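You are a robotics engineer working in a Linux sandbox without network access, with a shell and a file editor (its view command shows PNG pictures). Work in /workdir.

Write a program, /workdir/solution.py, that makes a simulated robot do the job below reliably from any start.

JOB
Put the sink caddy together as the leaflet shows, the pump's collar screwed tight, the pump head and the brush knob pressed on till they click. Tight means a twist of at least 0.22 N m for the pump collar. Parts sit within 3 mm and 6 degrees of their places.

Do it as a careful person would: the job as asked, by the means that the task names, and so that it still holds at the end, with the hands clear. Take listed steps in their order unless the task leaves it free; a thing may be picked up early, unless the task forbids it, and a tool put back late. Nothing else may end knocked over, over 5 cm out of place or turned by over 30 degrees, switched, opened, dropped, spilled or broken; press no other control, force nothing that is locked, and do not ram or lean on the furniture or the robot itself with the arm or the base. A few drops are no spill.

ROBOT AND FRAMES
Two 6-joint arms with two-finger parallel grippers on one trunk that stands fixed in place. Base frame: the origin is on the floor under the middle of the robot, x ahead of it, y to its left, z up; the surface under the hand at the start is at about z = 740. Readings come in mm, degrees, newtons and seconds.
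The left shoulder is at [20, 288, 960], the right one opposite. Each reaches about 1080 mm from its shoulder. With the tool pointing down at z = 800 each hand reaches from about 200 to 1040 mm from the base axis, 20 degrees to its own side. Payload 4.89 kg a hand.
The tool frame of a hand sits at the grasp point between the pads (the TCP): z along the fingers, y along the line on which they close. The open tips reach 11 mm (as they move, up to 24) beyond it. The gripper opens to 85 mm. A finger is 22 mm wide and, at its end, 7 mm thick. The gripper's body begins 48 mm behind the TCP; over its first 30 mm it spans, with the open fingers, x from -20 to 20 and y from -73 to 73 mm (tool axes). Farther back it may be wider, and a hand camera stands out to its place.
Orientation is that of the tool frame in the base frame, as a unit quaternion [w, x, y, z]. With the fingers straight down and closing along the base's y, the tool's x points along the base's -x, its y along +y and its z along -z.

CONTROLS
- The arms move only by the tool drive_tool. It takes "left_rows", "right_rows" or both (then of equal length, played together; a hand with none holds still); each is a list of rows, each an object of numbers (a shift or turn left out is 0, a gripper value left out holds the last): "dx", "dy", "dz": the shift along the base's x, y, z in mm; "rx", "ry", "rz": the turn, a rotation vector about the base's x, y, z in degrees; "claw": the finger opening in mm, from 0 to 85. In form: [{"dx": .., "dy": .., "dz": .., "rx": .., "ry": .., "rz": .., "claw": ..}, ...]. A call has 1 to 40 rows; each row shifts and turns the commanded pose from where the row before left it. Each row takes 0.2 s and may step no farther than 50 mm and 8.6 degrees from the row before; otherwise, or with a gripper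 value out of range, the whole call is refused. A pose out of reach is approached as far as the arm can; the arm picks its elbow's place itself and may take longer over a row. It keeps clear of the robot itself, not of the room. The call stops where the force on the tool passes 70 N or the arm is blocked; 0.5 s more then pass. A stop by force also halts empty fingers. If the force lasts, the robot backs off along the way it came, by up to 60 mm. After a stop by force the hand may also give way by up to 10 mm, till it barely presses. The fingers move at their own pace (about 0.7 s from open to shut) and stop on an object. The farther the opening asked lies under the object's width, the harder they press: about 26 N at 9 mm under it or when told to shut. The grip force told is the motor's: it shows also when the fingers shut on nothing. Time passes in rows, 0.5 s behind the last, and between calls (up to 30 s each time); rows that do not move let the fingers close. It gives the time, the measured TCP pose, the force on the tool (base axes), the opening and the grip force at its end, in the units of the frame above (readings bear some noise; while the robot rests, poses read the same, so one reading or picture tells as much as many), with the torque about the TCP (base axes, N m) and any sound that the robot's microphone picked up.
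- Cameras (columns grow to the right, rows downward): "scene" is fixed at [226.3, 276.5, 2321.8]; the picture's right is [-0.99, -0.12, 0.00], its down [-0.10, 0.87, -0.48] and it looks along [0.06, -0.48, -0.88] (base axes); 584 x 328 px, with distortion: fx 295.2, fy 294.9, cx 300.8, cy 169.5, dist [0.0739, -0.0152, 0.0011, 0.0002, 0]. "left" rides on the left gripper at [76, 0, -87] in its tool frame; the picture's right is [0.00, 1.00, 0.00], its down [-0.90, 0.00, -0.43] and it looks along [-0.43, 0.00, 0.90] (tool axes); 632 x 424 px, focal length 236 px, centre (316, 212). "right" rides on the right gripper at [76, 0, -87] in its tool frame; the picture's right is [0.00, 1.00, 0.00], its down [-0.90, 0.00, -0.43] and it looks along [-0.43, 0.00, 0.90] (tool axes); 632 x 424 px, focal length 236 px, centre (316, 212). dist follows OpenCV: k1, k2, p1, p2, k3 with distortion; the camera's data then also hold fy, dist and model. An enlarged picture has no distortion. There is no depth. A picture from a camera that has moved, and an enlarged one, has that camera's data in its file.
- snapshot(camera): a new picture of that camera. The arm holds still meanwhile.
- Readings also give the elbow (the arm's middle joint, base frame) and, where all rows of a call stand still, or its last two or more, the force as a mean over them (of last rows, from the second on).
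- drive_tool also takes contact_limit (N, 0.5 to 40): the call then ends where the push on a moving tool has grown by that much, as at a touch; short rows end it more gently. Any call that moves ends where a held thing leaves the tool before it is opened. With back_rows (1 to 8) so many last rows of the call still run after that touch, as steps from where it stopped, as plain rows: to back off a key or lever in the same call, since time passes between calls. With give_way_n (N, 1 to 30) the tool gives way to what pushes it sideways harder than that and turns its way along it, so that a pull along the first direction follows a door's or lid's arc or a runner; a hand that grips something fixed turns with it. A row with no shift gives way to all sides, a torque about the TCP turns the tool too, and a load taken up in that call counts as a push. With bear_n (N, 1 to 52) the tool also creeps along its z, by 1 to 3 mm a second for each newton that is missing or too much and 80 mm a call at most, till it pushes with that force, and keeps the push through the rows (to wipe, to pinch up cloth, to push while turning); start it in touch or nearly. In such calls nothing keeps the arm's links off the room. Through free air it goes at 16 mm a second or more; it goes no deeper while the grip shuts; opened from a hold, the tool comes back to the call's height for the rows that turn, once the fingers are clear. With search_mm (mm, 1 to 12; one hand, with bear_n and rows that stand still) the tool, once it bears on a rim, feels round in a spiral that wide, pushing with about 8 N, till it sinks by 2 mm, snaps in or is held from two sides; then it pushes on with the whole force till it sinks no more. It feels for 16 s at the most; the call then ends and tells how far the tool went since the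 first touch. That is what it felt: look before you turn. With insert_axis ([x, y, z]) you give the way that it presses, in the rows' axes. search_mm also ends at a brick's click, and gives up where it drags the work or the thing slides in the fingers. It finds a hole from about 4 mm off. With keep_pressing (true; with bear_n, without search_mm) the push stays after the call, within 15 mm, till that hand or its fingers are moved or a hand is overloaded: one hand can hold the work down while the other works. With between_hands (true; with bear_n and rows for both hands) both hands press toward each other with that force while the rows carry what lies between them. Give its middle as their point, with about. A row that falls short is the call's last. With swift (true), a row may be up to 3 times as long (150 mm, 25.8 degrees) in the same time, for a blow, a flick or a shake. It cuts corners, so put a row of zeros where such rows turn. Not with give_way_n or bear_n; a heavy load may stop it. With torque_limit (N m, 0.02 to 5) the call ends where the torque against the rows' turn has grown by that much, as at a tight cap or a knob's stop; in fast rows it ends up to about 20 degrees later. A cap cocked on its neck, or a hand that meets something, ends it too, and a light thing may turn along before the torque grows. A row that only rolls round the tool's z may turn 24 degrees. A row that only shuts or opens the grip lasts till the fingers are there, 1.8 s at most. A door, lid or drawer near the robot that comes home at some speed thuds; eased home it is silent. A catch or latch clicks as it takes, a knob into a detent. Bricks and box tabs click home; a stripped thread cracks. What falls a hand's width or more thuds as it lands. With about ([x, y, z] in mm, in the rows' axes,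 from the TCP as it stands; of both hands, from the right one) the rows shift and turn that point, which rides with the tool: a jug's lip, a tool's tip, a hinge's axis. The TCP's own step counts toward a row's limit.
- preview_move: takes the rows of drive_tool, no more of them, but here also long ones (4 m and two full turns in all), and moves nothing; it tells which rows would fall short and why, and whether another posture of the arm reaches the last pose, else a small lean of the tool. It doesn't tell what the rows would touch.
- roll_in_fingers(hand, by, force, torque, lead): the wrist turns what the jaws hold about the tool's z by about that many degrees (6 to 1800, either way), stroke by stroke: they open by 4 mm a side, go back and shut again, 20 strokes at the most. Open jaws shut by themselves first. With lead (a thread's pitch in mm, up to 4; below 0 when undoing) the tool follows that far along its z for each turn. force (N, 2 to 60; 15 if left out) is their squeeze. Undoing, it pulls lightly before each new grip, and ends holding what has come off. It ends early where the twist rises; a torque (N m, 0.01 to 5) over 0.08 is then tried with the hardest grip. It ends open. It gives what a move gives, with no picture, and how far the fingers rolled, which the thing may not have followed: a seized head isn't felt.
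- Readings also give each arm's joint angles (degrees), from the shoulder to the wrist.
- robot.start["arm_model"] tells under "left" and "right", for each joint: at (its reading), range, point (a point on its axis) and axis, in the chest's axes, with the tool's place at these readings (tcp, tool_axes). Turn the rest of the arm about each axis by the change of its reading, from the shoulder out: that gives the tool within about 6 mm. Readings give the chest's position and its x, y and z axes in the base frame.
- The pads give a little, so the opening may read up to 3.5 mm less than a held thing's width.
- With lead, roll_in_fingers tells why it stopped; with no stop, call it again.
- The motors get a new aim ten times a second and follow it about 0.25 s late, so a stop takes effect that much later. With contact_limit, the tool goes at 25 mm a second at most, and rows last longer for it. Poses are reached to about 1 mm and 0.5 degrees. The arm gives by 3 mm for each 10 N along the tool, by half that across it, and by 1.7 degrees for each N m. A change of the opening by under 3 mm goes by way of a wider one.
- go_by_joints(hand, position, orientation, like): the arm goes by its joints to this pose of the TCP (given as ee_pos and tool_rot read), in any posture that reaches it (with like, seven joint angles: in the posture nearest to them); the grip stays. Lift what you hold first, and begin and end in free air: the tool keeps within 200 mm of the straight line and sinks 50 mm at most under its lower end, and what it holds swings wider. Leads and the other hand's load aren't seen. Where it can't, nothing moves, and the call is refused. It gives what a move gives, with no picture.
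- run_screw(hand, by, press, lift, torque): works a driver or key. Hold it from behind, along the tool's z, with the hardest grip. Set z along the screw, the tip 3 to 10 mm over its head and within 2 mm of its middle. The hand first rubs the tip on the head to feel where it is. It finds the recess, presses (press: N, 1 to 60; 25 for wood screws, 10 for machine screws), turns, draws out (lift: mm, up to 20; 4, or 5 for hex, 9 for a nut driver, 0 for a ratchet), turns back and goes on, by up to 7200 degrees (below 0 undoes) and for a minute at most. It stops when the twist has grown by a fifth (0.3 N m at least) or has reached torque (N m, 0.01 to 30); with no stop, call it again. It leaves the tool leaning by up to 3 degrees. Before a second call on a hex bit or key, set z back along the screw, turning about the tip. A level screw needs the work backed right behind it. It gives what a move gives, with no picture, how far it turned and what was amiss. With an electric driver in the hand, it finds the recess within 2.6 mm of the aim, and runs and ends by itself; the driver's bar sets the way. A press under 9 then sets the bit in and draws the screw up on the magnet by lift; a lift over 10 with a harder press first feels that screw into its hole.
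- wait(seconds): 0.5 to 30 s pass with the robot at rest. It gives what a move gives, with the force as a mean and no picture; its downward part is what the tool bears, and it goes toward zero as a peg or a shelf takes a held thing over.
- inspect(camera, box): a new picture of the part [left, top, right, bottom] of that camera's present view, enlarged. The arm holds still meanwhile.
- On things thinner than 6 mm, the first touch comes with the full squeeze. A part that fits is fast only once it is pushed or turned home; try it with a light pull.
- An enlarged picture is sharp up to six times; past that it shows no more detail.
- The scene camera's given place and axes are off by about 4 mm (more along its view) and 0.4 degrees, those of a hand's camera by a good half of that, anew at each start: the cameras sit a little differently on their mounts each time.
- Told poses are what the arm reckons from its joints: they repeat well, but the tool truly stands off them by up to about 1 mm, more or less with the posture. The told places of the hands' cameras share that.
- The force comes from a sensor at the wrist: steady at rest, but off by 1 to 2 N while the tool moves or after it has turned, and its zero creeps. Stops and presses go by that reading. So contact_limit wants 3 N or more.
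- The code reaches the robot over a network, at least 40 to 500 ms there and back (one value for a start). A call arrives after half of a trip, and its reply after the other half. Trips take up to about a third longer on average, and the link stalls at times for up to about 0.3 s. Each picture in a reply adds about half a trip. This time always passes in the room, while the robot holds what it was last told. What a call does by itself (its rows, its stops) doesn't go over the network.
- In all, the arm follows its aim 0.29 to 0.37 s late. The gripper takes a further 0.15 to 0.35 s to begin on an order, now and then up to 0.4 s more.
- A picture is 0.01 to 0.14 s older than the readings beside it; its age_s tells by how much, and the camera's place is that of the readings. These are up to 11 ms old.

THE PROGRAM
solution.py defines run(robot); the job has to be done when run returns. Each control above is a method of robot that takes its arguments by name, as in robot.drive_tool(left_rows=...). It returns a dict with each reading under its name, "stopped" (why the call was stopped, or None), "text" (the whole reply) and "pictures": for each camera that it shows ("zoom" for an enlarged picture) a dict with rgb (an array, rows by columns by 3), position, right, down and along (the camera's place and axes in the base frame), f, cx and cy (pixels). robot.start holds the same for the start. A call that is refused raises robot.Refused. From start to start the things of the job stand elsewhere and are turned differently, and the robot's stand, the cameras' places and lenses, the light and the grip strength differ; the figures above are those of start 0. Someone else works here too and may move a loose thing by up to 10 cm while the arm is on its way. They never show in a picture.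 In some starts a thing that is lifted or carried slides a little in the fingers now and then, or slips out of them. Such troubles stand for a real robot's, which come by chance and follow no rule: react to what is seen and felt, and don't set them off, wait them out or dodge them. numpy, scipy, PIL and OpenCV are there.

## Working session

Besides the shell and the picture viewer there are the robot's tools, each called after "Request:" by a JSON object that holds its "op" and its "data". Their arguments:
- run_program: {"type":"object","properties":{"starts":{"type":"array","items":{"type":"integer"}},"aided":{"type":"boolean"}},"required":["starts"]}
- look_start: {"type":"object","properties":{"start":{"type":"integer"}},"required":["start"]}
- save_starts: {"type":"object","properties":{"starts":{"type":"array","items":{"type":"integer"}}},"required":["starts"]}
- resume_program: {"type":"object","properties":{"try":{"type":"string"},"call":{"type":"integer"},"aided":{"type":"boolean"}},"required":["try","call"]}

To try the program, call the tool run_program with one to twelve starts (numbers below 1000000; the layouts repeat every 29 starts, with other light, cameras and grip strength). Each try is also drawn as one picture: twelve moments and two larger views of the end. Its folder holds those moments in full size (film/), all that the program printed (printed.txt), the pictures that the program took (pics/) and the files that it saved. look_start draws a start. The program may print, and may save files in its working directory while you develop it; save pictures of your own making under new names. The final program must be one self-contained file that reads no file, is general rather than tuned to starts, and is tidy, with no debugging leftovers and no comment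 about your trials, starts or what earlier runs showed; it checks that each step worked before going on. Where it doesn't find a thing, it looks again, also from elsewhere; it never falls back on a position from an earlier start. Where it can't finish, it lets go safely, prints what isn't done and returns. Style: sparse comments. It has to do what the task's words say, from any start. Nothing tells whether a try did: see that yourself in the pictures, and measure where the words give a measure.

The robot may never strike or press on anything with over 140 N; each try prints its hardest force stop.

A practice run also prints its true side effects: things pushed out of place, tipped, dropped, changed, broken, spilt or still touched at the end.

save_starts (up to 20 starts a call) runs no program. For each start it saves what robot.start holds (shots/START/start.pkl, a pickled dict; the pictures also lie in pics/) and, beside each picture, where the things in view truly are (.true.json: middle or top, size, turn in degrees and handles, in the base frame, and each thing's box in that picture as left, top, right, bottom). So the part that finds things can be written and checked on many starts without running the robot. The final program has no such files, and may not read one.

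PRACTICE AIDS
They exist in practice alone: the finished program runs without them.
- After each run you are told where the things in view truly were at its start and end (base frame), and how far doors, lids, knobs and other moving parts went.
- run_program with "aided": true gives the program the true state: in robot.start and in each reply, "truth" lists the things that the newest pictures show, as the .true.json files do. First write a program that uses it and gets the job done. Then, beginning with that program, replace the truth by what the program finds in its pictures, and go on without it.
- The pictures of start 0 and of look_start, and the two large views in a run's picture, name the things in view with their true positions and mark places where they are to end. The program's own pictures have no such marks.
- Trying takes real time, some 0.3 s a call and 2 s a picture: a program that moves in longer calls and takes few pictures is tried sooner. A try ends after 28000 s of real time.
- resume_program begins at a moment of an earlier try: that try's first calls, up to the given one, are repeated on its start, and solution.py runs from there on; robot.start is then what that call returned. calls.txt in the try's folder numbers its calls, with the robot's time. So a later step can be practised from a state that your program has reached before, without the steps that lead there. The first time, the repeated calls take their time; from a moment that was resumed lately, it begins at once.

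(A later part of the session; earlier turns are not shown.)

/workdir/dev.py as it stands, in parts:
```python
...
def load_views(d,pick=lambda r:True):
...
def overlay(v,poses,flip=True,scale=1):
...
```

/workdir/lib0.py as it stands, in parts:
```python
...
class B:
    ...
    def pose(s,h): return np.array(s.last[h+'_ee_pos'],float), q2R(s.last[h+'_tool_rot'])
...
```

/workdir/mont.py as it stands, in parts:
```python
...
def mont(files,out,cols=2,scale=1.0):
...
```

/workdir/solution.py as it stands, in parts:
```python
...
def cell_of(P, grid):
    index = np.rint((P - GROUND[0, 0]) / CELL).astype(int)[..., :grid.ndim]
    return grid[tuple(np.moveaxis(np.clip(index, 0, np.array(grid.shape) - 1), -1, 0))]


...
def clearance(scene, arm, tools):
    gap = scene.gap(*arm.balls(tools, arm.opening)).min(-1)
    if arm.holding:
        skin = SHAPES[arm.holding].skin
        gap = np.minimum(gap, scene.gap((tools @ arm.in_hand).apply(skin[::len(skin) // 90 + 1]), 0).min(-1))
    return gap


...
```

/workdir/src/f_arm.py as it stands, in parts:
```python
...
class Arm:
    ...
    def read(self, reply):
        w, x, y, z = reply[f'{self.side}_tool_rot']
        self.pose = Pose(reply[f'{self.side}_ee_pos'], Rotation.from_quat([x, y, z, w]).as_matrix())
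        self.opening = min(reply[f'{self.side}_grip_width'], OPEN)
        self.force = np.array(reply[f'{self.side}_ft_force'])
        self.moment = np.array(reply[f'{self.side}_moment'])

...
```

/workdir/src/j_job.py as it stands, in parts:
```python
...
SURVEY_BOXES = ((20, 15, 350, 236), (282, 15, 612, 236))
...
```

```bash
cd /workdir && cat src/g_scene.py src/h_plan.py src/j_job.py
```

```text
# ---------------------------------------------------------------- what stands where

CELL, ROOMY = 8.0, 30.0
GROUND = np.stack(np.meshgrid(np.arange(0, 1500, CELL), np.arange(-1000, 1000, CELL), TABLE, indexing='ij'), -1)[:, :, 0]


def filled_hull(cells):
    mask = np.zeros(GROUND.shape[:2], np.uint8)
    return cv2.fillConvexPoly(mask, cv2.convexHull(np.int32(cells[:, ::-1])), 1) > 0


def distance_to(mask):
    return ndimage.distance_transform_edt(~mask) * CELL


def cell_of(P, grid):
    index = np.rint((P - GROUND[0, 0]) / CELL).astype(int)[..., :grid.ndim]
    return grid[tuple(np.moveaxis(np.clip(index, 0, np.array(grid.shape) - 1), -1, 0))]


class Scene:
    def __init__(self):
        self.poses = {}
        self.inland = self.field = None

    def bare(self, view):
        """The pixels that show the table or a known part."""
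        mask = np.uint8(view.colour('table') > 0.5)
        for name, pose in self.poses.items():
            corners = pose.apply(SHAPES[name].corners)
            if view.camera.local(corners)[:, 2].min() > 30:
                hull = cv2.convexHull(np.int32(view.project(corners)))
                cv2.polylines(cv2.fillConvexPoly(mask, hull, 1), [hull], True, 1, 9)
        return cv2.morphologyEx(mask, cv2.MORPH_OPEN, np.ones((5, 5))) * view.unhidden

    def map(self, views):
        """Finds the table, and the room that walls and things other than the parts may fill."""
        masks = [self.bare(view) for view in views]

        def seen_through(P):
            return np.any([view.sample(mask, view.project(P)) > 0.9 for view, mask in zip(views, masks)], 0)

        free = seen_through(GROUND)
        labels, count = ndimage.label(ndimage.binary_dilation(ndimage.binary_opening(free), iterations=3))
        if not count:
            raise Trouble('no table in sight')
        cells = np.argwhere(free & (labels == np.bincount(labels.ravel())[1:].argmax() + 1))
        table = filled_hull(cells)
        self.inland = distance_to(~table) - distance_to(table)

        levels = np.arange(0, 400, CELL)
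        height = np.zeros(table.shape)
        taken = table & ~free
        clear = seen_through(GROUND[taken][:, None] + levels[:, None] * Z)
        height[taken] = np.where(clear.any(1), levels[clear.argmax(1)], levels[-1])
        height = np.minimum(height, np.minimum(30 + 2 * distance_to(free), 270))

        own = (np.array([(x, y) for x in (0, 480) for y in (-560, 560)]) - GROUND[0, 0, :2]) / CELL
        height += np.minimum(0.8 * distance_to(filled_hull(np.r_[cells, own])), 270)
        depths = {a: GROUND[table] @ turn(Z, a) @ X for a in range(-60, 61)}
        square = max(depths, key=lambda a: (depths[a] < depths[a].min() + 2 * CELL).sum())
        for a in {square - 90, square, square + 90} & set(depths):
            height[GROUND @ turn(Z, a) @ X > depths[a].max()] = np.inf
        self.field = np.float32(distance_to(levels < height[..., None]) - CELL / 2)

    def gap_to_parts(self, P, radius, ignore=()):
        radius = np.broadcast_to(radius, P.shape[:-1])
        gap = np.full(radius.shape, ROOMY)
        low = P[..., 2] - radius < TABLE + 180 + ROOMY
        P, radius, least = P[low], radius[low], gap[low]
        for name, pose in self.poses.items():
            if name not in ignore:
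                corners = pose.apply(SHAPES[name].corners)
                near = np.flatnonzero(P[:, 2] - radius < corners[:, 2].max() + least)
                outside = length(P[near] - np.clip(P[near], corners.min(0), corners.max(0)))
                near = near[outside - radius[near] < np.maximum(least[near], 0.1)]
                least[near] = np.minimum(least[near], SHAPES[name].distance(pose.local(P[near])) - radius[near])
        gap[low] = least
        return gap

    def gap(self, P, radius, ignore=()):
        """The room between balls and everything else, up to ROOMY."""
        fixed = np.minimum(P[..., 2] - TABLE, cell_of(P, self.field))
        return np.minimum(fixed - radius, self.gap_to_parts(P, radius, ignore))

    def open_ground(self, ignore):
        """For each cell of the table, how far the nearest thing or edge is."""
        room = np.minimum(self.inland - 25, self.field[..., 0])
        for name, pose in self.poses.items():
            if name != ignore:
                outline_cells = (pose.apply(SHAPES[name].corners) - GROUND[0, 0])[:, :2] / CELL
                room = np.minimum(room, distance_to(filled_hull(np.rint(outline_cells))))
        return room


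# ---------------------------------------------------------------- planning

# Places on a pad that may take a part: offset from its middle, distance from its tip, cost.
PAD_SPOTS = ((0, 12, 0), (0, 7, 0.2), (0, 3.6, 1), (7, 3.4, 1.6), (-7, 3.4, 1.6))
SPARE_OPENINGS = ((22, 0), (13, 0.15), (7, 0.8))
RELEASE, STAND_OFF, ALOFT = 8, 60, TABLE + 145


def opened(grasp, width, spare):
    balls = hand_balls(round(min(width + spare, OPEN)))
    return grasp.apply(balls[:, :3]), balls


@lru_cache(None)
def grasps_of(name):
    """Tool poses in the part's frame, their widths and their costs."""
    shape, found = SHAPES[name], []
    for (level, width, across), pitch, (x, bite, cost) in product(STEPS[name].holds, range(-165, 181, 15), PAD_SPOTS):
        R = turn(Z, across - 90) @ turn(Y, pitch) @ DOWN
        grasp = Pose(level * Z - R @ (x, 0, tip_reach(width) - bite), R)
        P, balls = opened(grasp, width, 0)
        shut = shape.distance(P) - balls[:, 3] - balls[:, 4] + 1.6
        P, balls = opened(stack([grasp.back(d) for d in (0, 12, 24)]), width, RELEASE)
        if min(shut.min(), (shape.distance(P) - balls[:, 3] - balls[:, 4]).min()) > 0:
            found.append((grasp, width, cost + 0.3 * STEPS[name].holds.index((level, width, across)) ** 0.5))
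    grasps, widths, costs = zip(*found)
    return stack(grasps), np.array(widths), np.array(costs)


def levelled(pose):
    """The pose of a round part, spun about its axis so that its y axis is level."""
    return Pose(pose.p, turn(Z, heading(pose.axis)) @ turn(Y, angle(pose.axis, Z)))


def alike(name, pose):
    """All poses in which the part looks as it does in this one."""
    step = STEPS[name]
    turns = [Pose(R=turn(Z, a)) for a in range(0, 360, step.period or 15)]
    if step.reversible:
        turns += [Pose(SHAPES[name].height * Z, turn(Y, 180)) @ spin for spin in turns]
    return (pose if step.period else levelled(pose)) @ stack(turns)


def resting(name, R, middle, level=TABLE):
    """The pose in which a part, so turned, rests on that level with its middle over the given point."""
    shape = SHAPES[name]
    p = middle - R @ shape.middle
    return Pose((p[0], p[1], level - (shape.corners @ R[2]).min()), R)


def crowding(gap, comfort):
    return np.where(gap < 0, np.inf, np.maximum(1 - gap / comfort, 0) ** 2)


class Reach:
    """For each grasp of a part in one pose: what it costs an arm, and with which tool pose and opening."""

    def __init__(self, scene, arm, name, pose, seat=False, ignore=()):
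        step = STEPS[name]
        grasps, widths, costs = grasps_of(name)
        self.arm, self.pose = arm, pose
        parts = alike(name, pose)
        tools = parts[None] @ grasps[:, None]
        rise = step.entry + 12 if seat else 50
        lifts = np.array([0, 6, 12, 20, 30, 38, 46, 70, rise] if seat else [0, 15])
        lifts = lifts[lifts <= rise]
        left, roll, _ = arm.posture(tools)
        left = np.min([left, arm.posture(tools + rise * Z)[0], arm.posture(tools.back(STAND_OFF))[0]], 0)
        tilt, askew = angle(tools.axis, -Z), abs(tools.R[..., 2, 1])
        cost = (tilt / 35) ** 2 + (roll / 200) ** 2 + 4 * askew + crowding(left, 25) + costs[:, None] / 2
        cost[(tilt > 67) | (askew > 0.55)] = np.inf
        spare, drop = np.zeros(cost.shape), np.zeros(cost.shape)

        def gap(poses, opening):
            return scene.gap(*arm.balls(poses, min(opening, OPEN)), (name, *ignore))

        for width in set(widths):
            at = np.isfinite(cost) & (widths == width)[:, None]
            if at.any():
                tool, first = tools[at], np.flatnonzero(lifts <= (step.drop if seat else 0))
                shut = np.array([gap(tool + lift * Z, width).min(1) for lift in lifts])
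                shut = np.minimum.accumulate(shut[::-1])[::-1][first]
                prices = 1.5 * crowding(shut, 4) + lifts[first, None] / 25
                drop[at], cost[at] = lifts[prices.argmin(0)], cost[at] + prices.min(0)
                at &= np.isfinite(cost)
            if at.any():
                tool = tools[at] + drop[at][:, None] * Z
                way = stack([tool.back(d) for d in (0, 15, 35, STAND_OFF)])
                choices = np.array([(RELEASE, 0)] if seat else SPARE_OPENINGS)
                gaps = np.array([gap(way, width + extra).min(0) for extra in choices[:, 0]])
                prices = crowding(gaps.min(2), 4) + crowding(gaps[..., PAD_BALLS:].min(2), 12) + choices[:, 1:]
                spare[at], cost[at] = choices[prices.argmin(0), 0], cost[at] + prices.min(0)
        best = np.arange(len(cost)), cost.argmin(1)
        self.cost, self.tool, self.part = cost[best], tools[best], parts[best[1]]
        self.opening, self.drop, self.width = np.minimum(widths + spare[best], OPEN), drop[best], widths


def cheapest(starts, goals):
    """The best pair of reaches of one arm with a common grasp: cost, start, goal and grasp."""
    pairs = [((a.cost + b.cost).min(), a, b, (a.cost + b.cost).argmin())
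             for a in starts for b in goals if a.arm is b.arm]
    return min(pairs, key=lambda pair: pair[0], default=(np.inf,))


def free_spots(scene, arms, name):
    room = scene.open_ground(name) - SHAPES[name].radius
    far = [length((GROUND * arm.mirror - ARM_BASE)[..., :2]) for arm in arms]
    spots = []
    for distance in (np.maximum(*far), *far):
        value = np.minimum(room, 70) - np.maximum(distance - 800, 0) / 3 - length(GROUND - scene.poses[name].p) / 40
        spots.append(GROUND.reshape(-1, 3)[np.where(room > 10, value, -np.inf).argmax()])
        room = np.where(length(GROUND - spots[-1]) < 60, 0, room)
    return spots


def plan_transfer(scene, arms, name, seat):
    """The next carry that brings a part to its seat: straight there, or first to a free spot on the table."""
    step = STEPS[name]
    starts = [Reach(scene, arm, name, scene.poses[name]) for arm in arms]
    goals = [Reach(scene, arm, name, seat, True) for arm in arms]
    direct = cheapest(starts, goals)
    if direct[0] < 8 or not any(np.isfinite(start.cost).any() for start in starts):
        return direct
    spots, stops, best = free_spots(scene, arms, name), [], direct
    for tilt in step.rests[:2]:
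        yaws = range(0, 360 if tilt else step.period or 1, 45)
        for spot, yaw in product(spots, yaws):
            pose = resting(name, turn(Z, yaw) @ turn(Y, tilt), spot)
            stops.append(([Reach(scene, arm, name, pose) for arm in arms], 4 if tilt else 1))
        onward = [cheapest(stop, goals)[0] + price for stop, price in stops]
        onward = [min([cost] + [cheapest(stop, later)[0] + price + rest for (later, _), rest in zip(stops, onward)])
                  for (stop, price), cost in zip(stops, onward)]
        for (stop, _), rest in zip(stops, onward):
            cost, *carry = cheapest(starts, stop)
            if cost + rest < best[0]:
                best = cost + rest, *carry
        if np.isfinite(best[0]):
            break
    return best


def clearance(scene, arm, tools):
    gap = scene.gap(*arm.balls(tools, arm.opening)).min(-1)
    if arm.holding:
        skin = SHAPES[arm.holding].skin
        gap = np.minimum(gap, scene.gap((tools @ arm.in_hand).apply(skin[::len(skin) // 90 + 1]), 0).min(-1))
    return gap


def plan_route(scene, arm, goal):
    """Poses that lead the tool to the goal, rising over what is in the way."""
    line = arm.between(arm.pose, goal, 14)
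    lifts = np.arange(-216, 330, 12)
    zero = np.flatnonzero(lifts == 0)[0]
    tools = line[:, None] + lifts[:, None] * Z
    left = arm.posture(tools)[0]
    comfort = 14 if arm.holding else 28
    straight = clearance(scene, arm, line)
    if left[:, zero].min() > -6 and straight.min() >= min(comfort, straight[0], straight[-1]) - 0.5:
        if length((goal.p - arm.pose.p)[:2]) < 70 or (not arm.holding and line.p[:, 2].min() > ALOFT - 10):
            return line[1:]
    z = tools.p[..., 2]
    usable = (left > -6) & (z > TABLE) & (z < TABLE + 380)
    gap = np.full(z.shape, -100.0)
    gap[usable] = clearance(scene, arm, tools[usable])
    cost = 4 * np.maximum(1 - gap / comfort, 0) ** 2
    cost += (z - TABLE) / 300 if arm.holding else np.maximum(ALOFT - z, 0) / 60
    least = np.full((len(line), 1), 3.0)
    least[:2], least[-2:] = min(3, straight[0] - 1), min(3, straight[-1] - 1)
    least[0] = min(3, straight[0] - 1)
    cost = np.where(gap < least, 1e6, cost + 0.15)

    total, came = np.where(lifts == 0, 0, np.inf), []
    for column in cost:
        climb = np.cumsum(column)
        ways = total[:, None] + abs(climb - column / 2 - (climb - column / 2)[:, None]) + (column + column[:, None]) / 2
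        came.append(ways.argmin(0))
        total = ways.min(0)
    if total[zero] >= 1e6:
        return None
    route, level = [], zero
    for k in reversed(range(len(line))):
        route.append(tools[k, level])
        if came[k][level] != level:
            level = came[k][level]
            route.append(tools[k, level])
    return route[-2::-1]


def viewpoints(scene, arm, P, own, like=None, earlier=()):
    """Tool poses from which the hand's camera sees the points P of the parts named own, best first, with costs."""
    middle = (P.min(0) + P.max(0)) / 2
    P = P[np.linspace(0, len(P) - 1, 14).astype(int)]
    outward = heading(middle - ARM_BASE * arm.mirror)
    turns = [like.R] if like is not None else []
    if arm.holding:
        turns += [turn(Z, a) @ like.R for a in (-90, -45, 45, 90)]
    else:
        leans = [(0, 0), (20, 0), (38, 0), (25, 60), (25, -60)]
        turns += [arm.pose.R] + [turn(Z, outward + side) @ turn(Y, -lean) @ turn(Z, roll - side) @ DOWN
                                 for (lean, side), roll in product(leans, (0, -55, 55, -110, 110, 160))]
    near = 62 + 1.1 * length(P - middle).max()
    offsets = np.array(list(product((0, 42, 84), (0, -58, 58), near + np.array([-25, 0, 35, 70, 120, 190]))))
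    tools = stack([Pose(middle - R @ offset, R) for R in turns for offset in offsets])
    tools = tools[(arm.posture(tools)[0] > 2) & (tools.p[:, 2] < TABLE + 360)]
    if not len(tools):
        return []
    cost = 2 * crowding(clearance(scene, arm, tools) - 8, 20)
    tools, cost = tools[np.isfinite(cost)], cost[np.isfinite(cost)]

    eyes, local = tools.apply(CAMERA.p), tools.local(P).reshape(-1, 3)
    q = CAMERA.local(local)
    hidden = hand_hides(local, arm.opening) | (abs(q[:, :2]) * FOCAL > 0.46 * PICTURE * q[:, 2:]).any(1)
    if arm.holding:
        hidden |= SHAPES[arm.holding].hides(arm.in_hand.local(local), arm.in_hand.local(CAMERA.p), -3)
        cost += (tools.p[:, 2] - TABLE) / 100 + np.maximum(70 - cell_of(tools.p, scene.inland), 0) / 25
    else:
        cost += np.maximum(ALOFT - tools.p[:, 2], 0) / 25
    rays = P[:, None] + unit(eyes[:, None] - P)[:, :, None] * np.geomspace(5, 150, 14)[:, None]
    hidden = hidden.reshape(-1, len(P)) | (scene.gap_to_parts(rays, 0, own) < 0).any(2)

    sight, start = eyes - middle, arm.pose if like is None else like
    turning = np.degrees(np.arccos(np.clip((np.einsum('nij,ij->n', tools.R, start.R) - 1) / 2, -1, 1)))
    cost += 6 * hidden.mean(1) + length(sight) / 120 + ((angle(sight, Z) - 30) / 20) ** 2
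    cost += length(tools.p - start.p) / 400 + turning / 90
    for view in earlier:
        cost += np.maximum(32 - angle(sight, view.camera.p - middle), 0) / 6
    return [(cost[k], tools[k]) for k in np.argsort(cost)[:6]]


# ---------------------------------------------------------------- the job

SURVEY = ((440, 130), (600, 110), (780, 110), (780, 350), (610, 350), (450, 360))
SURVEY_BOXES = ((20, 15, 350, 236), (282, 15, 612, 236))


class Job:
    def __init__(self, robot):
        self.robot = robot
        self.arms = [Arm(robot, 'left'), Arm(robot, 'right')]
        self.scene = Scene()
        self.poses = self.scene.poses
        self.overview = []

    def park(self, arm):
        rest = Pose(np.array([390, -440, 1060]) * arm.mirror, turn(Y, -15) @ DOWN)
        if length(arm.pose.p - rest.p) > 20:
            self.travel(arm, rest)

    def travel(self, arm, goal):
        route = plan_route(self.scene, arm, goal)
        if route is None:
            raise Trouble(f'no clear way for the {arm.side} hand')
        arm.follow(route, 20 if arm.holding else 45)

    def take_turn(self, arm):
        self.park(self.arms[arm is self.arms[0]])

    def survey(self):
        views = []
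        for arm in self.arms:
            self.take_turn(arm)
            arm.set_fingers(OPEN)
            for x, y in SURVEY:
                pose = Pose(np.array([x, -y, 1045]) * arm.mirror, turn(Y, -15) @ DOWN)
                if cell_of(pose.p + 130 * X, self.scene.inland) < -90 or clearance(self.scene, arm, pose) < 15:
                    continue
                self.travel(arm, pose)
                if arm.calibration < 0.8 and cell_of(pose.p + 330 * X, self.scene.inland) > 0:
                    arm.calibrate()
                views += [(arm, arm.view(arm.picture(box))) for box in SURVEY_BOXES]
        for arm, view in views:
            view.camera = view.tool @ arm.mount
        self.overview = [view for _, view in views]

    def look(self, arm, P, own, like=None, earlier=()):
        """Goes to where the points P can be seen and takes a picture of them."""
        for _, tool in viewpoints(self.scene, arm, P, own, like, earlier):
            route = plan_route(self.scene, arm, tool)
            if route is not None:
                arm.follow(route, 20 if arm.holding else 45)
                return arm.view_of(P, 14)
        raise Trouble(f'cannot get a view of the {own[0]}')
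```

```bash
cd /workdir && cat dev.py devlog.py collect.py mock.py mont.py t7.py
```

```text
import glob,pickle,json,sys,os,time
for f in sorted(glob.glob('/workdir/src/*.py')): exec(compile(open(f).read(),f,'exec'))
exec(open('/workdir/truthpose.py').read())
from mont import mont
from tr import load
np.set_printoptions(precision=2,suppress=True,linewidth=200)
def tp(t,n):
    R=turn(Z,t['yaw'])@turn(Y,t['tilt']); return Pose(np.array(t['centre'])-R@SHAPES[n].middle,R)
def load_views(d,pick=lambda r:True):
    D=pickle.load(open(d+'/data.pkl','rb')); out=[]; tint={}
    for side in('left','right'):
        ts=[table_tint(tints(cv2.imdecode(r['png'],1))) for r in D['views'] if r['side']==side and r['tag']=='survey']
        ts=[t for t in ts if t is not None]; tint[side]=np.median(ts,0) if ts else None
    for i,r in enumerate(D['views']):
        if not pick(r): continue
        tool=Pose(*r['tool']); v=View(dict(rgb=cv2.imdecode(r['png'],1),f=r['f'],cx=r['cx'],cy=r['cy']),tool,tool.inv()@Pose(*r['camera']),r['opening'],tint[r['side']])
        v.id=i; v.tag=r['tag']; v.side=r['side']; v.truth=r['truth']; v.fresh=r['fresh']; v.call=r['call']; v.held={n:Pose(*p) for n,p in r['held'].items()}; out.append(v)
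    return out,D
def overlay(v,poses,flip=True,scale=1):
    im=cv2.resize(v.rgb[...,::-1],None,fx=scale,fy=scale,interpolation=cv2.INTER_CUBIC)
    for n,p in poses.items():
        sh=SHAPES[n]; idx,b=sh.visible_edges(p.local(v.camera.p))
        for u in (v.project(p.apply(sh.points[idx]))+.5)*scale-.5: cv2.circle(im,(int(round(u[0]*16)),int(round(u[1]*16))),14,(255,0,255),-1,cv2.LINE_AA,4) if abs(u).max()<3000 else 0
    im=im[::-1,::-1].copy() if flip else im
    cv2.putText(im,'%s %s'%(getattr(v,'id',''),getattr(v,'tag','')),(4,22),0,.8,(0,255,255),2)
    return im


import pickle, time
NAMES={'sink caddy':'caddy','parts rack':'rack','soap bottle':'bottle','neck seal':'seal','pump barrel':'barrel','pump spring':'spring','pump piston':'piston','pump collar':'collar','pump head':'head','brush cup':'cup','brush head':'brush','brush knob':'knob','drain grid':'grid','sponge fin':'fin'}
class Dev:
    truth={}; views=[]; f=open('log.txt','w'); t=0; calls=0; t0=time.time(); fresh=()
def log(*a): print('%d/%.0f/%.0f'%(Dev.calls,Dev.t,time.time()-Dev.t0),*a,file=Dev.f,flush=True)
np.set_printoptions(precision=1,suppress=True,linewidth=200)
def true_pose(n):
    t=Dev.truth[n]; R=turn(Z,t['yaw'])@turn(Y,t['tilt'])
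    return Pose(np.array(t['centre'])-R@SHAPES[n].middle,R)
class Spy:
    def __init__(s,robot): s.r=robot; s.start=robot.start; s.Refused=robot.Refused; s.take(robot.start)
    def take(s,r):
        Dev.t=r.get('time_s',Dev.t)
        if r.get('pictures'):
            new={NAMES[t['name']]:t for t in r.get('truth') or [] if t['name'] in NAMES}
            Dev.truth={**Dev.truth,**new}; Dev.fresh=tuple(new)
        return r
    def __getattr__(s,k):
        def call(**a):
            Dev.calls+=1
            r=s.take(getattr(s.r,k)(**a))
            if r.get('heard') or (r.get('stopped') and 'asked' not in r['stopped']): log('  !',r.get('heard'),r.get('stopped'))
            return r
        return call
_view=Arm.view
def _logged_view(self,picture):
    v=_view(self,picture); v.id=len(Dev.views); v.side=self.side; v.truth=Dev.truth; v.fresh=Dev.fresh; v.call=Dev.calls
    Dev.views.append(v); return v
Arm.view=_logged_view
def pp(p): return (np.array(p.p),np.array(p.R))
def dump(**extra):
    out=[dict(png=cv2.imencode('.png',v.rgb)[1],f=v.f,cx=v.centre[0]+.5,cy=v.centre[1]+.5,tool=pp(v.tool),camera=pp(v.camera),opening=v.opening,side=v.side,truth=v.truth,fresh=v.fresh,call=v.call,held={n:pp(p) for n,p in v.held.items()},tag=getattr(v,'tag','')) for v in Dev.views]
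    pickle.dump(dict(views=out,**extra),open('data.pkl','wb'))
def run(robot):
    robot=Spy(robot); job=Job(robot)
    try:
        start=[a.view(robot.start['pictures'][a.side]) for a in job.arms]
        job.scene.map(start)
        job.survey()
        for v in job.overview: v.tag='survey'
        log('survey',len(job.overview),[(round(float(a.calibration),2),a.mount.p) for a in job.arms])
        job.poses.update({n:true_pose(n) for n in Dev.truth})
        job.poses.setdefault('rack',job.poses['fin']@Pose((-25,30,-22)))
        job.scene.map(job.overview)
        side={n:min(job.arms,key=lambda a:length(p.p*a.mirror-ARM_BASE)) for n,p in job.poses.items()}
        for arm in job.arms[::-1]:
            job.take_turn(arm)
            for n in sorted([n for n in side if side[n] is arm],key=lambda n:job.poses[n].p[1]):
                vs=[]
                for k in range(2):
                    try:
                        vs.append(job.look(arm,job.poses[n].apply(SHAPES[n].skin),(n,),None,vs)); vs[-1].tag=n
                        log(n,arm.pose.p,arm.pose.axis)
                    except Trouble as t: log('trouble',n,t)
                    if length(true_pose(n).p-job.poses[n].p)>3: log('MOVED',n,true_pose(n).p-job.poses[n].p); job.poses[n]=true_pose(n)
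    finally: dump()
import numpy as np, pickle, runpy, sys, os
from scipy.spatial.transform import Rotation as Rot
from tr import load
class Mock:
    class Refused(Exception): pass
    def __init__(s,k):
        s.start=pickle.load(open(f'/workdir/shots/{k}/start.pkl','rb')); s.start['truth']=list(load(k).values()); s.st={a:b for a,b in s.start.items() if a!='pictures'}; s.st['stopped']=None
    def drive_tool(s,**k):
        for h in('left','right'):
            rows=k.get(h+'_rows') or []
            assert len(rows)<=40
            for r in rows:
                d=np.array([r.get(a,0) for a in('dx','dy','dz','rx','ry','rz')],float); assert np.linalg.norm(d[:3])<=50 and np.linalg.norm(d[3:])<=8.6
                s.st[h+'_ee_pos']=np.array(s.st[h+'_ee_pos'])+d[:3]; w,x,y,z=s.st[h+'_tool_rot']
                x,y,z,w=(Rot.from_rotvec(d[3:],degrees=True)*Rot.from_quat([x,y,z,w])).as_quat(); s.st[h+'_tool_rot']=[w,x,y,z]
                s.st[h+'_grip_width']=r.get('claw',s.st[h+'_grip_width']); s.st['time_s']+=.2
        return dict(s.st)
    def inspect(s,camera,box):
        p=dict(s.start['pictures'][camera]); w,x,y,z=s.st[camera+'_tool_rot']
        A=Rot.from_quat([x,y,z,w]).as_matrix()@np.array([[0,1,0],[-.9022,0,-.4314],[-.4314,0,.9022]]).T
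        k=632/(box[2]-box[0]); p.update(right=A[:,0],down=A[:,1],along=A[:,2],f=235.6*k,cx=(316-box[0])*k,cy=(212-box[1])*k,rgb=np.full((424,632,3),(140,160,130),np.uint8))
        return dict(s.st,pictures={'zoom':p})
os.makedirs('/tmp/mock',exist_ok=True); m=Mock(int(sys.argv[1])); os.chdir('/tmp/mock')
runpy.run_path('/workdir/solution.py')['run'](m)
import sys,cv2,numpy as np
def mont(files,out,cols=2,scale=1.0):
    ims=[cv2.imread(f) if isinstance(f,str) else f for f in files]
    ims=[cv2.resize(i,None,fx=scale,fy=scale,interpolation=cv2.INTER_CUBIC if scale>1 else cv2.INTER_AREA) for i in ims]
    h=max(i.shape[0] for i in ims);w=max(i.shape[1] for i in ims)
    rows=(len(ims)+cols-1)//cols
    M=np.zeros((rows*h,cols*w,3),np.uint8)
    for k,i in enumerate(ims):
        r,c=divmod(k,cols);M[r*h:r*h+i.shape[0],c*w:c*w+i.shape[1]]=i
        if isinstance(files[k],str): cv2.putText(M,files[k][-40:],(c*w+3,r*h+12),0,0.4,(0,255,255),1)
    cv2.imwrite(out,M)
if __name__=='__main__':
    mont(sys.argv[4:],sys.argv[1],int(sys.argv[2]),float(sys.argv[3]))
exec(open('dev.py').read())
class R: pass
def seat_of(sc,n):
    st=STEPS[n]; return Pose(sc.poses[st.parent].apply(st.seat),sc.poses['caddy'].R)
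for s in map(int,sys.argv[1:]):
    r=R(); r.start=pickle.load(open(f'shots/{s}/start.pkl','rb'))
    arms=[Arm(r,h) for h in('left','right')]
    sc=Scene(); T={}
    for k in (s,s+29,s+58):
        if os.path.exists(f'shots/{k}'): T.update(load(k))
    sc.poses=true_poses(T.values())
    sc.map([a.view(r.start['pictures'][a.side]) for a in arms])
    sc.field=np.full((188,250,50),100,np.float32)
    o=[]; t=time.time()
    for n in STEPS:
        seat=seat_of(sc,n)
        if n in sc.poses:
          for hop in range(4):
            pl=plan_transfer(sc,arms,n,seat)
            if not np.isfinite(pl[0]): o.append(n.upper()+' NONE'); break
            c,a,b,g=pl
            if c>4 or b.pose is not seat: o.append('%s %s %.1f t%d/%d w%d d%d%s'%(n,a.arm.side[0],c,angle(a.tool[g].axis,-Z),angle(b.tool[g].axis,-Z),a.width[g],b.drop[g],'' if b.pose is seat else ' VIA%d'%angle(b.pose.axis,Z)))
            if b.pose is seat: break
            sc.poses[n]=b.pose
        sc.poses[n]=seat+(-9*Z if n=='collar' else 0*Z)
    print(s,'%.0fs'%(time.time()-t),'; '.join(o),flush=True)
```

```bash
cd /workdir && cat explib.py e3.py e4.py truthpose.py tr.py t6.py t8.py; ls runs view | head -80
```

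```text
NAMES={'sink caddy':'caddy','parts rack':'rack','soap bottle':'bottle','neck seal':'seal','pump barrel':'barrel','pump spring':'spring','pump piston':'piston','pump collar':'collar','pump head':'head','brush cup':'cup','brush head':'brush','brush knob':'knob','drain grid':'grid','sponge fin':'fin'}
def tip(w): return np.sqrt(57.15**2-(w/2-5)**2)-32.7
class E(B):
    def __init__(s,robot):
        B.__init__(s,robot); s.T={}; s.f=open('log.txt','w'); s.see()
    def log(s,*a): print(*a,file=s.f,flush=True)
    def upd(s,r):
        for t in r.get('truth') or []:
            if t['name'] in NAMES: s.T[NAMES[t['name']]]=t
    def see(s): s.upd(s.r.start) if not s.T else 0; s.upd(s.r.snapshot(camera='scene'))
    def c(s,n): return np.array(s.T[n]['centre'],float)
    def st(s,h,tag):
        L=s.last
        s.log(tag,'pos',L[h+'_ee_pos'],'F',L[h+'_ft_force'],'M',L[h+'_moment'],'w',L[h+'_grip_width'],'gf',L[h+'_grip_force'],'|',[l.replace('the force on the tool changed by as much as was asked; the commanded pose now lies on the row','')[:400] for l in L['text'].split('\n') if not l.startswith(('left_','right_','time_s','chest','left joints','right joints'))])
    def tr(s,*ns):
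        for n in ns: t=s.T[n]; s.log('   truth',n,t['centre'],t['yaw'],t['tilt'],t['foot_top_z'])
    def fine(s,h,p,R=None,claw=None):
        s.drive(h,s.rows(h,p,R,claw)+[{},{}])
        for k in range(3):
            if np.linalg.norm(s.pose(h)[0]-p)<0.3: break
            s.drive(h,s.rows(h,p,R)+[{},{}])
    def pick(s,h,n,level,w,yaw=0,op=None,at=None,sq=None):
        c=s.c(n) if at is None else at; z=s.T[n]['foot_top_z'][0]+level+tip(w); R=rot('z',yaw)@DOWN
        s.move(h,[c[0],c[1],1000],R,op or min(85,w+20))
        s.fine(h,np.array([c[0],c[1],z]),R)
        s.drive(h,[{'claw':0 if sq is None else w-sq}]); s.st(h,'grip '+n)
        s.move(h,[c[0],c[1],1020]); s.st(h,'lift')
        s.off=level+tip(w)
    def pocket(s,x):
        return s.c('caddy')+rot('z',s.T['caddy']['yaw'])@[x,0,0]
    def over(s,h,xy,foot,yaw=0):
        R=rot('z',yaw)@DOWN
        s.move(h,[xy[0],xy[1],max(1020,foot+s.off)],R)
        s.fine(h,np.array([xy[0],xy[1],foot+s.off]),R)
    def foot(s,h): return round(s.pose(h)[0][2]-s.off,1)
    def down(s,h,d,lim=5,n=None):
        n=n or int(np.ceil(d/4))
        s.drive(h,[{'dz':-d/n}]*n,contact_limit=lim); s.st(h,'down %s foot %s'%(d,s.foot(h)))
    def free(s,h,w,up=60):
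        s.drive(h,[{'claw':w}]); s.move(h,s.pose(h)[0]+[0,0,up])
    def pic(s,h,name,P,rad): s.upd(shot(s,h,name,np.array(P,float),rad))
    def park(s,h):
        p=s.pose(h)[0]; s.move(h,[p[0],p[1],1050]); s.move(h,[400,380 if h=='left' else -380,1050],DOWN)
    def press(s,h,o,ns,lim=20,d=1):
      for k in range(24):
        s.drive(h,[{'dz':-d},{},{}]); s.upd(s.r.snapshot(camera=o)); s.log('press',s.foot(h),s.last[h+'_ft_force'],[l for l in s.last['text'].split('\n') if 'heard' in l],[k for k in s.last if not k.startswith(('left','right','chest'))] if 'heard' in s.last['text'] else '',[(s.T[n]['foot_top_z'],s.T[n]['yaw']) for n in ns])
        if s.last[h+'_ft_force'][2]>lim: break
def run(robot):
    e=E(robot); L,R='left','right'
    cy=-26
    def pk_(h,n,at,*a,**k):
        e.move(h,[*at,1010],rot('z',k['yaw'])@DOWN,85); e.upd(robot.snapshot(camera=h))
        e.pick(h,n,*a,**k)
        assert e.last[h+'_grip_width']>3,n
    def sides(h):
      p0=e.pose(h)[0]+[0,0,3]; e.fine(h,p0); o=[]
      for ax in (0,1):
        for sg in (1,-1):
          d=rot('z',cy)[:,ax]*sg
          e.drive(h,[{'dx':d[0]*.3,'dy':d[1]*.3}]*20,contact_limit=3); o.append(round((e.pose(h)[0]-p0)@d,1)); e.fine(h,p0)
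      e.log('sides',o); e.down(h,5)
    e.move(L,[700,0,1050]); e.move(L,[680,130,960],rot('z',-55)@rot('y',-40)@DOWN); e.move(R,[700,-300,1020],DOWN)
    p=e.pocket(-12)
    pk_(R,'cup',(850,-290),23,56,yaw=20)
    e.over(R,p,776,140); e.down(R,40); e.pic(L,'cup',p+[0,0,80],120); sides(R); e.free(R,70,80); e.pic(R,'cup',p,60); e.tr('cup')
    e.move(R,[*p[:2],1020])
    pk_(R,'brush',(650,-220),36,45,yaw=90)
    e.over(R,p,792,140); e.down(R,50); e.pic(L,'brush',p+[0,0,50],50); sides(R); e.free(R,60,80); e.pic(R,'brush',p+[0,0,50],40); e.tr('brush')
    e.move(R,[*p[:2],1020]); b=e.c('brush'); top=e.T['brush']['foot_top_z'][1]
    pk_(R,'knob',(750,-256),18,35,yaw=90)
    e.over(R,b,top+3,140); e.down(R,20,3); e.pic(L,'knob',p+[0,0,70],50); e.press(R,R,('knob','brush'),22,2); e.free(R,60,80); e.pic(L,'knob',p+[0,0,70],50); e.pic(R,'knob',p+[0,0,70],40); e.tr('knob','brush')
    e.move(R,[*p[:2],1020]); p=e.pocket(73.1)
    pk_(R,'grid',(630,-312),12,16,yaw=20)
    e.over(R,p,776,cy+90); e.down(R,40); e.pic(L,'grid',p+[0,0,50],100); sides(R); e.free(R,30,80); e.pic(R,'grid',p,60); e.tr('grid')
    e.move(R,[*p[:2],1020]); e.park(L); e.move(R,[750,0,1020]); g=e.c('grid')
    pk_(R,'fin',(743,80),50,6,yaw=-36)
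    e.over(R,g,e.T['grid']['foot_top_z'][1]+4,cy+90); e.pic(R,'fin',p+[0,0,40],60); e.down(R,40); sides(R); e.free(R,30,80); e.pic(R,'fin',p+[0,0,40],60); e.tr('fin','grid')
    dump()
def run(robot):
    e=E(robot); L,R='left','right'
    cy=e.T['caddy']['yaw']; pk=e.pocket(-83.1)
    e.move(R,[pk[0]-60,pk[1]-230,930],rot('z',75)@rot('y',-50)@DOWN)
    def pk_(n,at,*a,**k):
        e.move(L,[*at,1000],DOWN,85); e.upd(robot.snapshot(camera=L)); e.pick(L,n,*a,**k)
        assert e.last['left_grip_width']>3,n
    pk_('bottle',(600,250),58,52,yaw=e.T['bottle']['yaw']-90)
    e.over(L,pk,776,cy); e.down(L,40)
    if e.foot(L)>765:
        e.drive(L,[{}]*3,bear_n=10,search_mm=4); e.st(L,'search foot %s'%e.foot(L))
    e.free(L,75,80); e.pic(R,'bottle',pk+[0,0,40],90); e.tr('bottle','caddy')
    pk_('seal',(650,250),1.5,28,yaw=0)
    b=e.c('bottle'); top=859
    e.over(L,b,top+4); e.down(L,14,n=14); e.free(L,45)
    pk_('barrel',(760,80),96,28,yaw=e.T['rack']['yaw']+90)
    e.over(L,b,top+14); e.down(L,125); e.free(L,45); e.pic(R,'barrel',[*b[:2],top],30); e.tr('barrel','seal','bottle')
    top=871
    pk_('spring',(700,150),22,11,yaw=0,op=30); e.over(L,b,top+4); e.down(L,24); e.free(L,30)
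    pk_('piston',(700,150),34,9,yaw=0,op=30); e.over(L,b,top+4); e.down(L,26,3); e.free(L,30)
    e.pic(R,'piston',[*b[:2],top],30); e.tr('piston')
    pk_('collar',(700,350),8,37,yaw=-45)
    e.over(L,b,910,75)
    e.down(L,80,4); e.pic(R,'collar',[*b[:2],top],30); e.pic(L,'collar',[*b[:2],top],40); e.tr('collar','piston')
    dump()
NAMES={'sink caddy':'caddy','parts rack':'rack','soap bottle':'bottle','neck seal':'seal','pump barrel':'barrel','pump spring':'spring','pump piston':'piston','pump collar':'collar','pump head':'head','brush cup':'cup','brush head':'brush','brush knob':'knob','drain grid':'grid','sponge fin':'fin'}
def true_poses(things):
    out={}
    for t in things:
        if t['name'] in NAMES:
            n=NAMES[t['name']];R=turn(Z,t['yaw'])@turn(Y,t['tilt'])
            out[n]=Pose(np.array(t['centre'])-R@SHAPES[n].middle,R)
    return out
import json,glob,os
def load(s):
    d={}
    for c in ['scene','left','right']:
        for t in json.load(open(f'/workdir/shots/{s}/pics/000_{c}.true.json'))['things']:
            d[t['name']]=t
    return d
if __name__=='__main__':
  for s in sorted(map(int,os.listdir('shots')),key=lambda s:(s%29,s)):
    d=load(s)
    print(s%29,s,'caddy',d['sink caddy']['centre'][:2],d['sink caddy']['yaw'],'rack',d.get('parts rack',{}).get('centre'),[(n,t['centre'],t['yaw'],t['tilt']) for n,t in d.items() if t['tilt'] or t['foot_top_z'][0] not in (740,762)])
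exec(open('dev.py').read())
class R: pass
ims=[]
for s in range(29):
    r=R(); r.start=pickle.load(open(f'shots/{s}/start.pkl','rb'))
    arms=[Arm(r,h) for h in('left','right')]
    if s<3: print([(a.posture(a.pose)[:2],r.start[a.side+'_joint angles'][-1]) for a in arms], list(r.start['pictures']))
    sc=Scene(); t=time.time(); sc.map([a.view(r.start['pictures'][a.side]) for a in arms])
    h=(sc.field<0).sum(2); im=cv2.applyColorMap(np.uint8(h*5),cv2.COLORMAP_VIRIDIS); im[abs(sc.inland)<=8]=255
    for n,p in true_poses(load(s).values()).items():
        c=(p.p-GROUND[0,0])/CELL; cv2.circle(im,(int(c[1]),int(c[0])),1,(0,0,255),-1)
    im=im[::-1,::-1].copy(); cv2.putText(im,str(s),(100,180),0,.5,(255,255,255)); ims.append(im)
print(time.time()-t)
mont(ims,'view/a.png',6)
exec(open('dev.py').read())
V,D=load_views('runs/025_start96')
mont([overlay(v,{}) for v in V if v.tag=='survey'],'view/a.png',4,.6)
runs:
003_start1
004_start0
005_start0
008_start0
009_start1
009_start30
009_start59
010_start1
011_start5
012_start5
013_start5
014_start5
015_start34
016_start34
017_start34
018_start34
019_start34
020_start34
021_start34
022_start34
023_start34
024_start93
024_start96
025_start93
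025_start96

view:
a.png
b.png
c.png
l0.png
l1.png
l2.png
```

View /workdir/start0/pics/000_right.png

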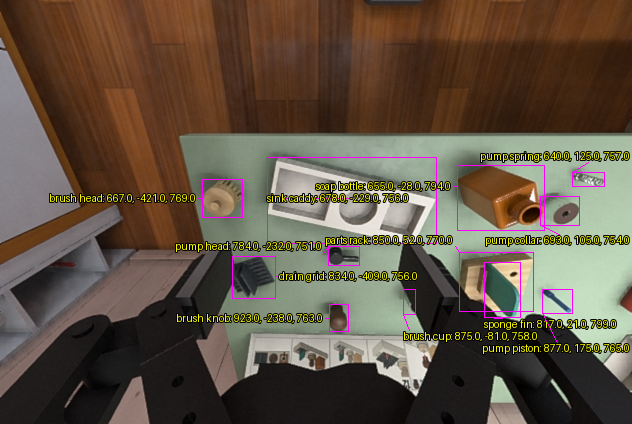

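```bash
cd /workdir && cat > t9.py <<'E'
exec(open('dev.py').read())
V,D=load_views(sys.argv[1],lambda r:r['tag'] not in('survey',''))
mont([overlay(v,{}) for v in V],'view/a.png',6,.5)
E
python t9.py runs/025_start96
```

```text
(no output)
```

View /workdir/view/a.png

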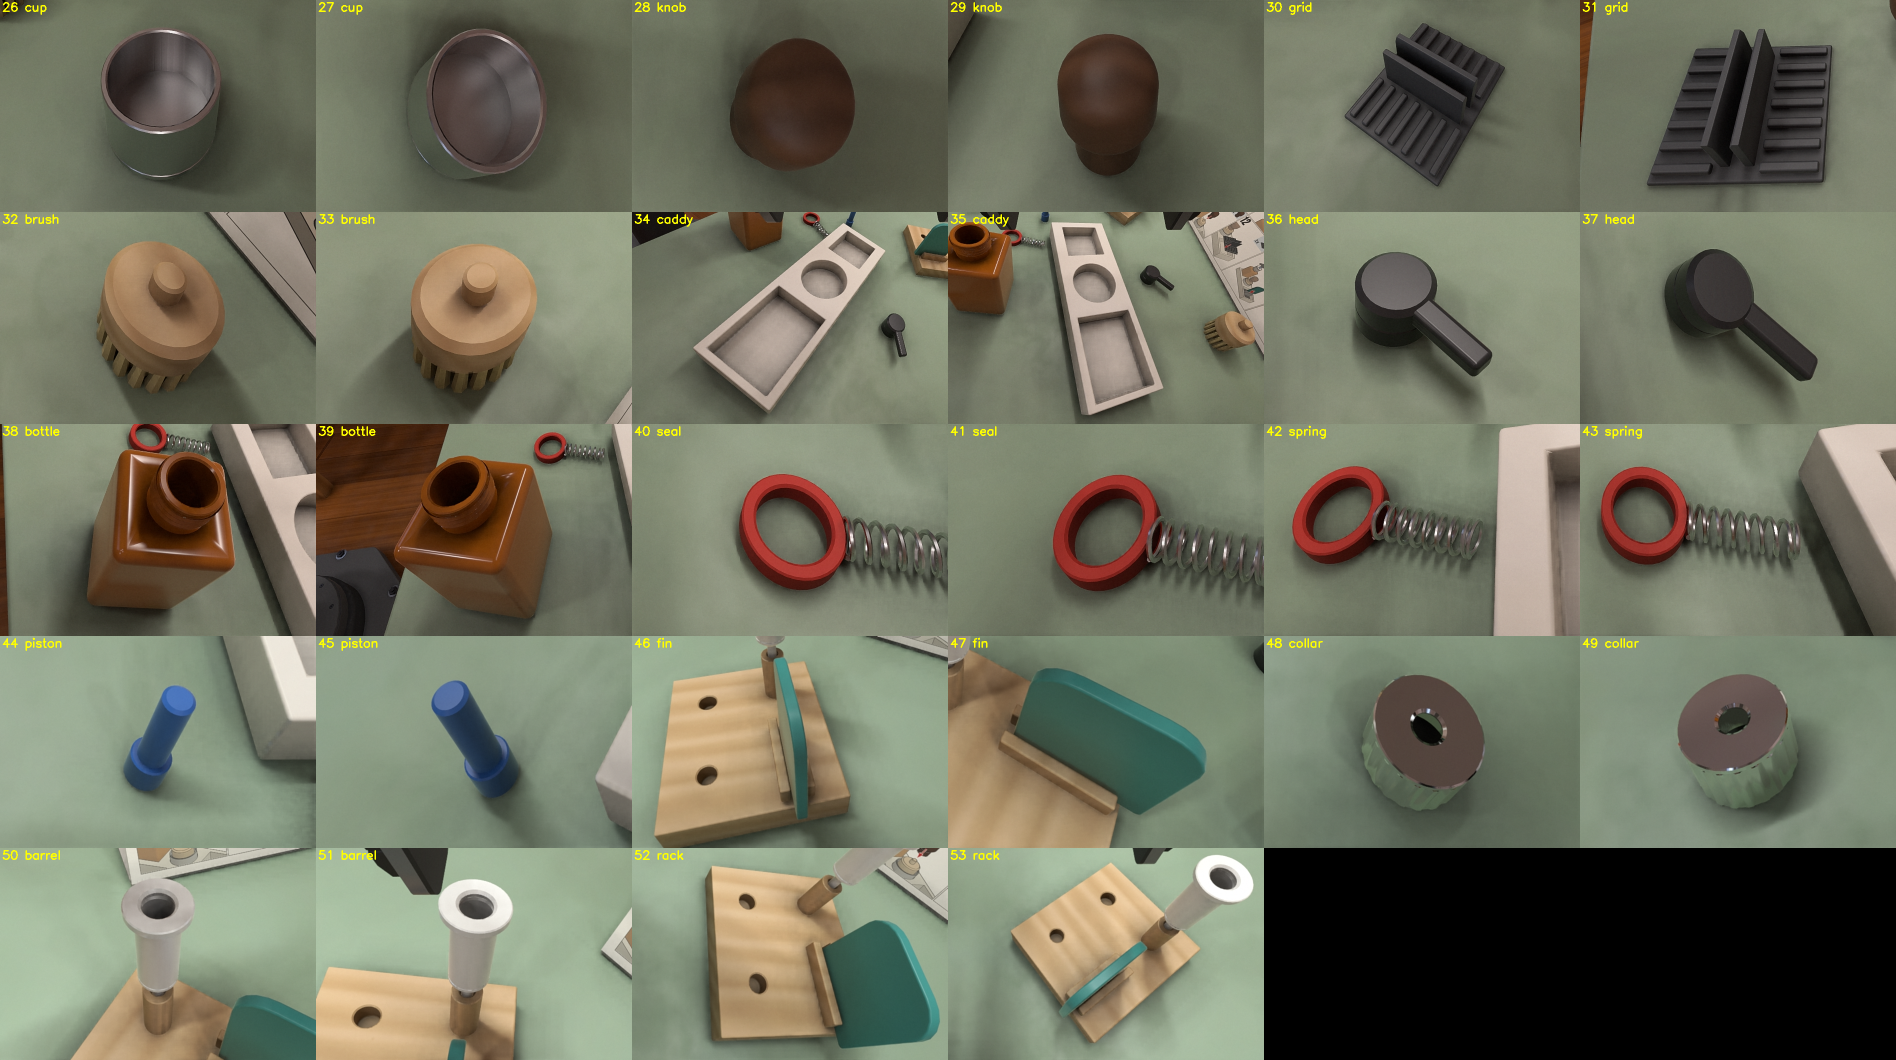

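```bash
cd /workdir && python - <<'E'
s=open('src/j_job.py').read()
s=s.replace("SURVEY = ((440, 130), (600, 110), (780, 110), (780, 350), (610, 350), (450, 360))\nSURVEY_BOXES = ((20, 15, 350, 236), (282, 15, 612, 236))",
"SURVEY = ((490, 130), (660, 110), (830, 110), (830, 350), (660, 350), (500, 360))\nSURVEY_BOXES = {-1: (20, 25, 350, 246), 1: (282, 25, 612, 246)}")
s=s.replace("""                if cell_of(pose.p + 130 * X, self.scene.inland) < -90 or clearance(self.scene, arm, pose) < 15:
                    continue
""","""                boxes = [box for side, box in SURVEY_BOXES.items()
                         if cell_of(pose.p + (120, 110 * side, 0), self.scene.inland) > -60]
                if not boxes or clearance(self.scene, arm, pose) < 15:
                    continue
""").replace("for box in SURVEY_BOXES]","for box in boxes]")
open('src/j_job.py','w').write(s)
E
cat src/*.py devlog.py collect.py > solution.py; for k in 0 12 22; do python mock.py $k; head -1 /tmp/mock/log.txt; grep -c trouble /tmp/mock/log.txt; done; python t7.py 0 9 16
```

```text
54/45/1 survey 24 [(0.0, array([ 76.,  -0., -87.])), (0.0, array([ 76.,  -0., -87.]))]
0
51/47/1 survey 20 [(0.0, array([ 76.,  -0., -87.])), (0.0, array([ 76.,  -0., -87.]))]
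0
52/46/1 survey 22 [(0.0, array([ 76.,  -0., -87.])), (0.0, array([ 76.,  -0., -87.]))]
0
0 15s seal l 7.8 t45/45 w28 d0
9 23s spring l 10.8 t45/45 w11 d38
16 15s seal l 6.1 t29/29 w28 d0Traceback (most recent call last):
  File "/workdir/mock.py", line 24, in <module>
    runpy.run_path('/workdir/solution.py')['run'](m)
    ~~~~~~~~~~~~~~~~~~~~~~~~~~~~~~~~~~~~~~~~~~~~~^^^
  File "/workdir/solution.py", line 1043, in run
    if length(true_pose(n).p-job.poses[n].p)>3: log('MOVED',n,true_pose(n).p-job.poses[n].p); job.poses[n]=true_pose(n)
              ~~~~~~~~~^^^
  File "/workdir/solution.py", line 996, in true_pose
    t=Dev.truth[n]; R=turn(Z,t['yaw'])@turn(Y,t['tilt'])
      ~~~~~~~~~^^^
KeyError: 'rack'
```

```bash
cd /workdir && sed -i "s/if length(true_pose(n).p-job.poses\[n\].p)>3/if n in Dev.truth and length(true_pose(n).p-job.poses[n].p)>3/" collect.py && cat src/*.py devlog.py collect.py > solution.py; for k in 0 12 22; do python mock.py $k; done
```

```text
(no output)
```

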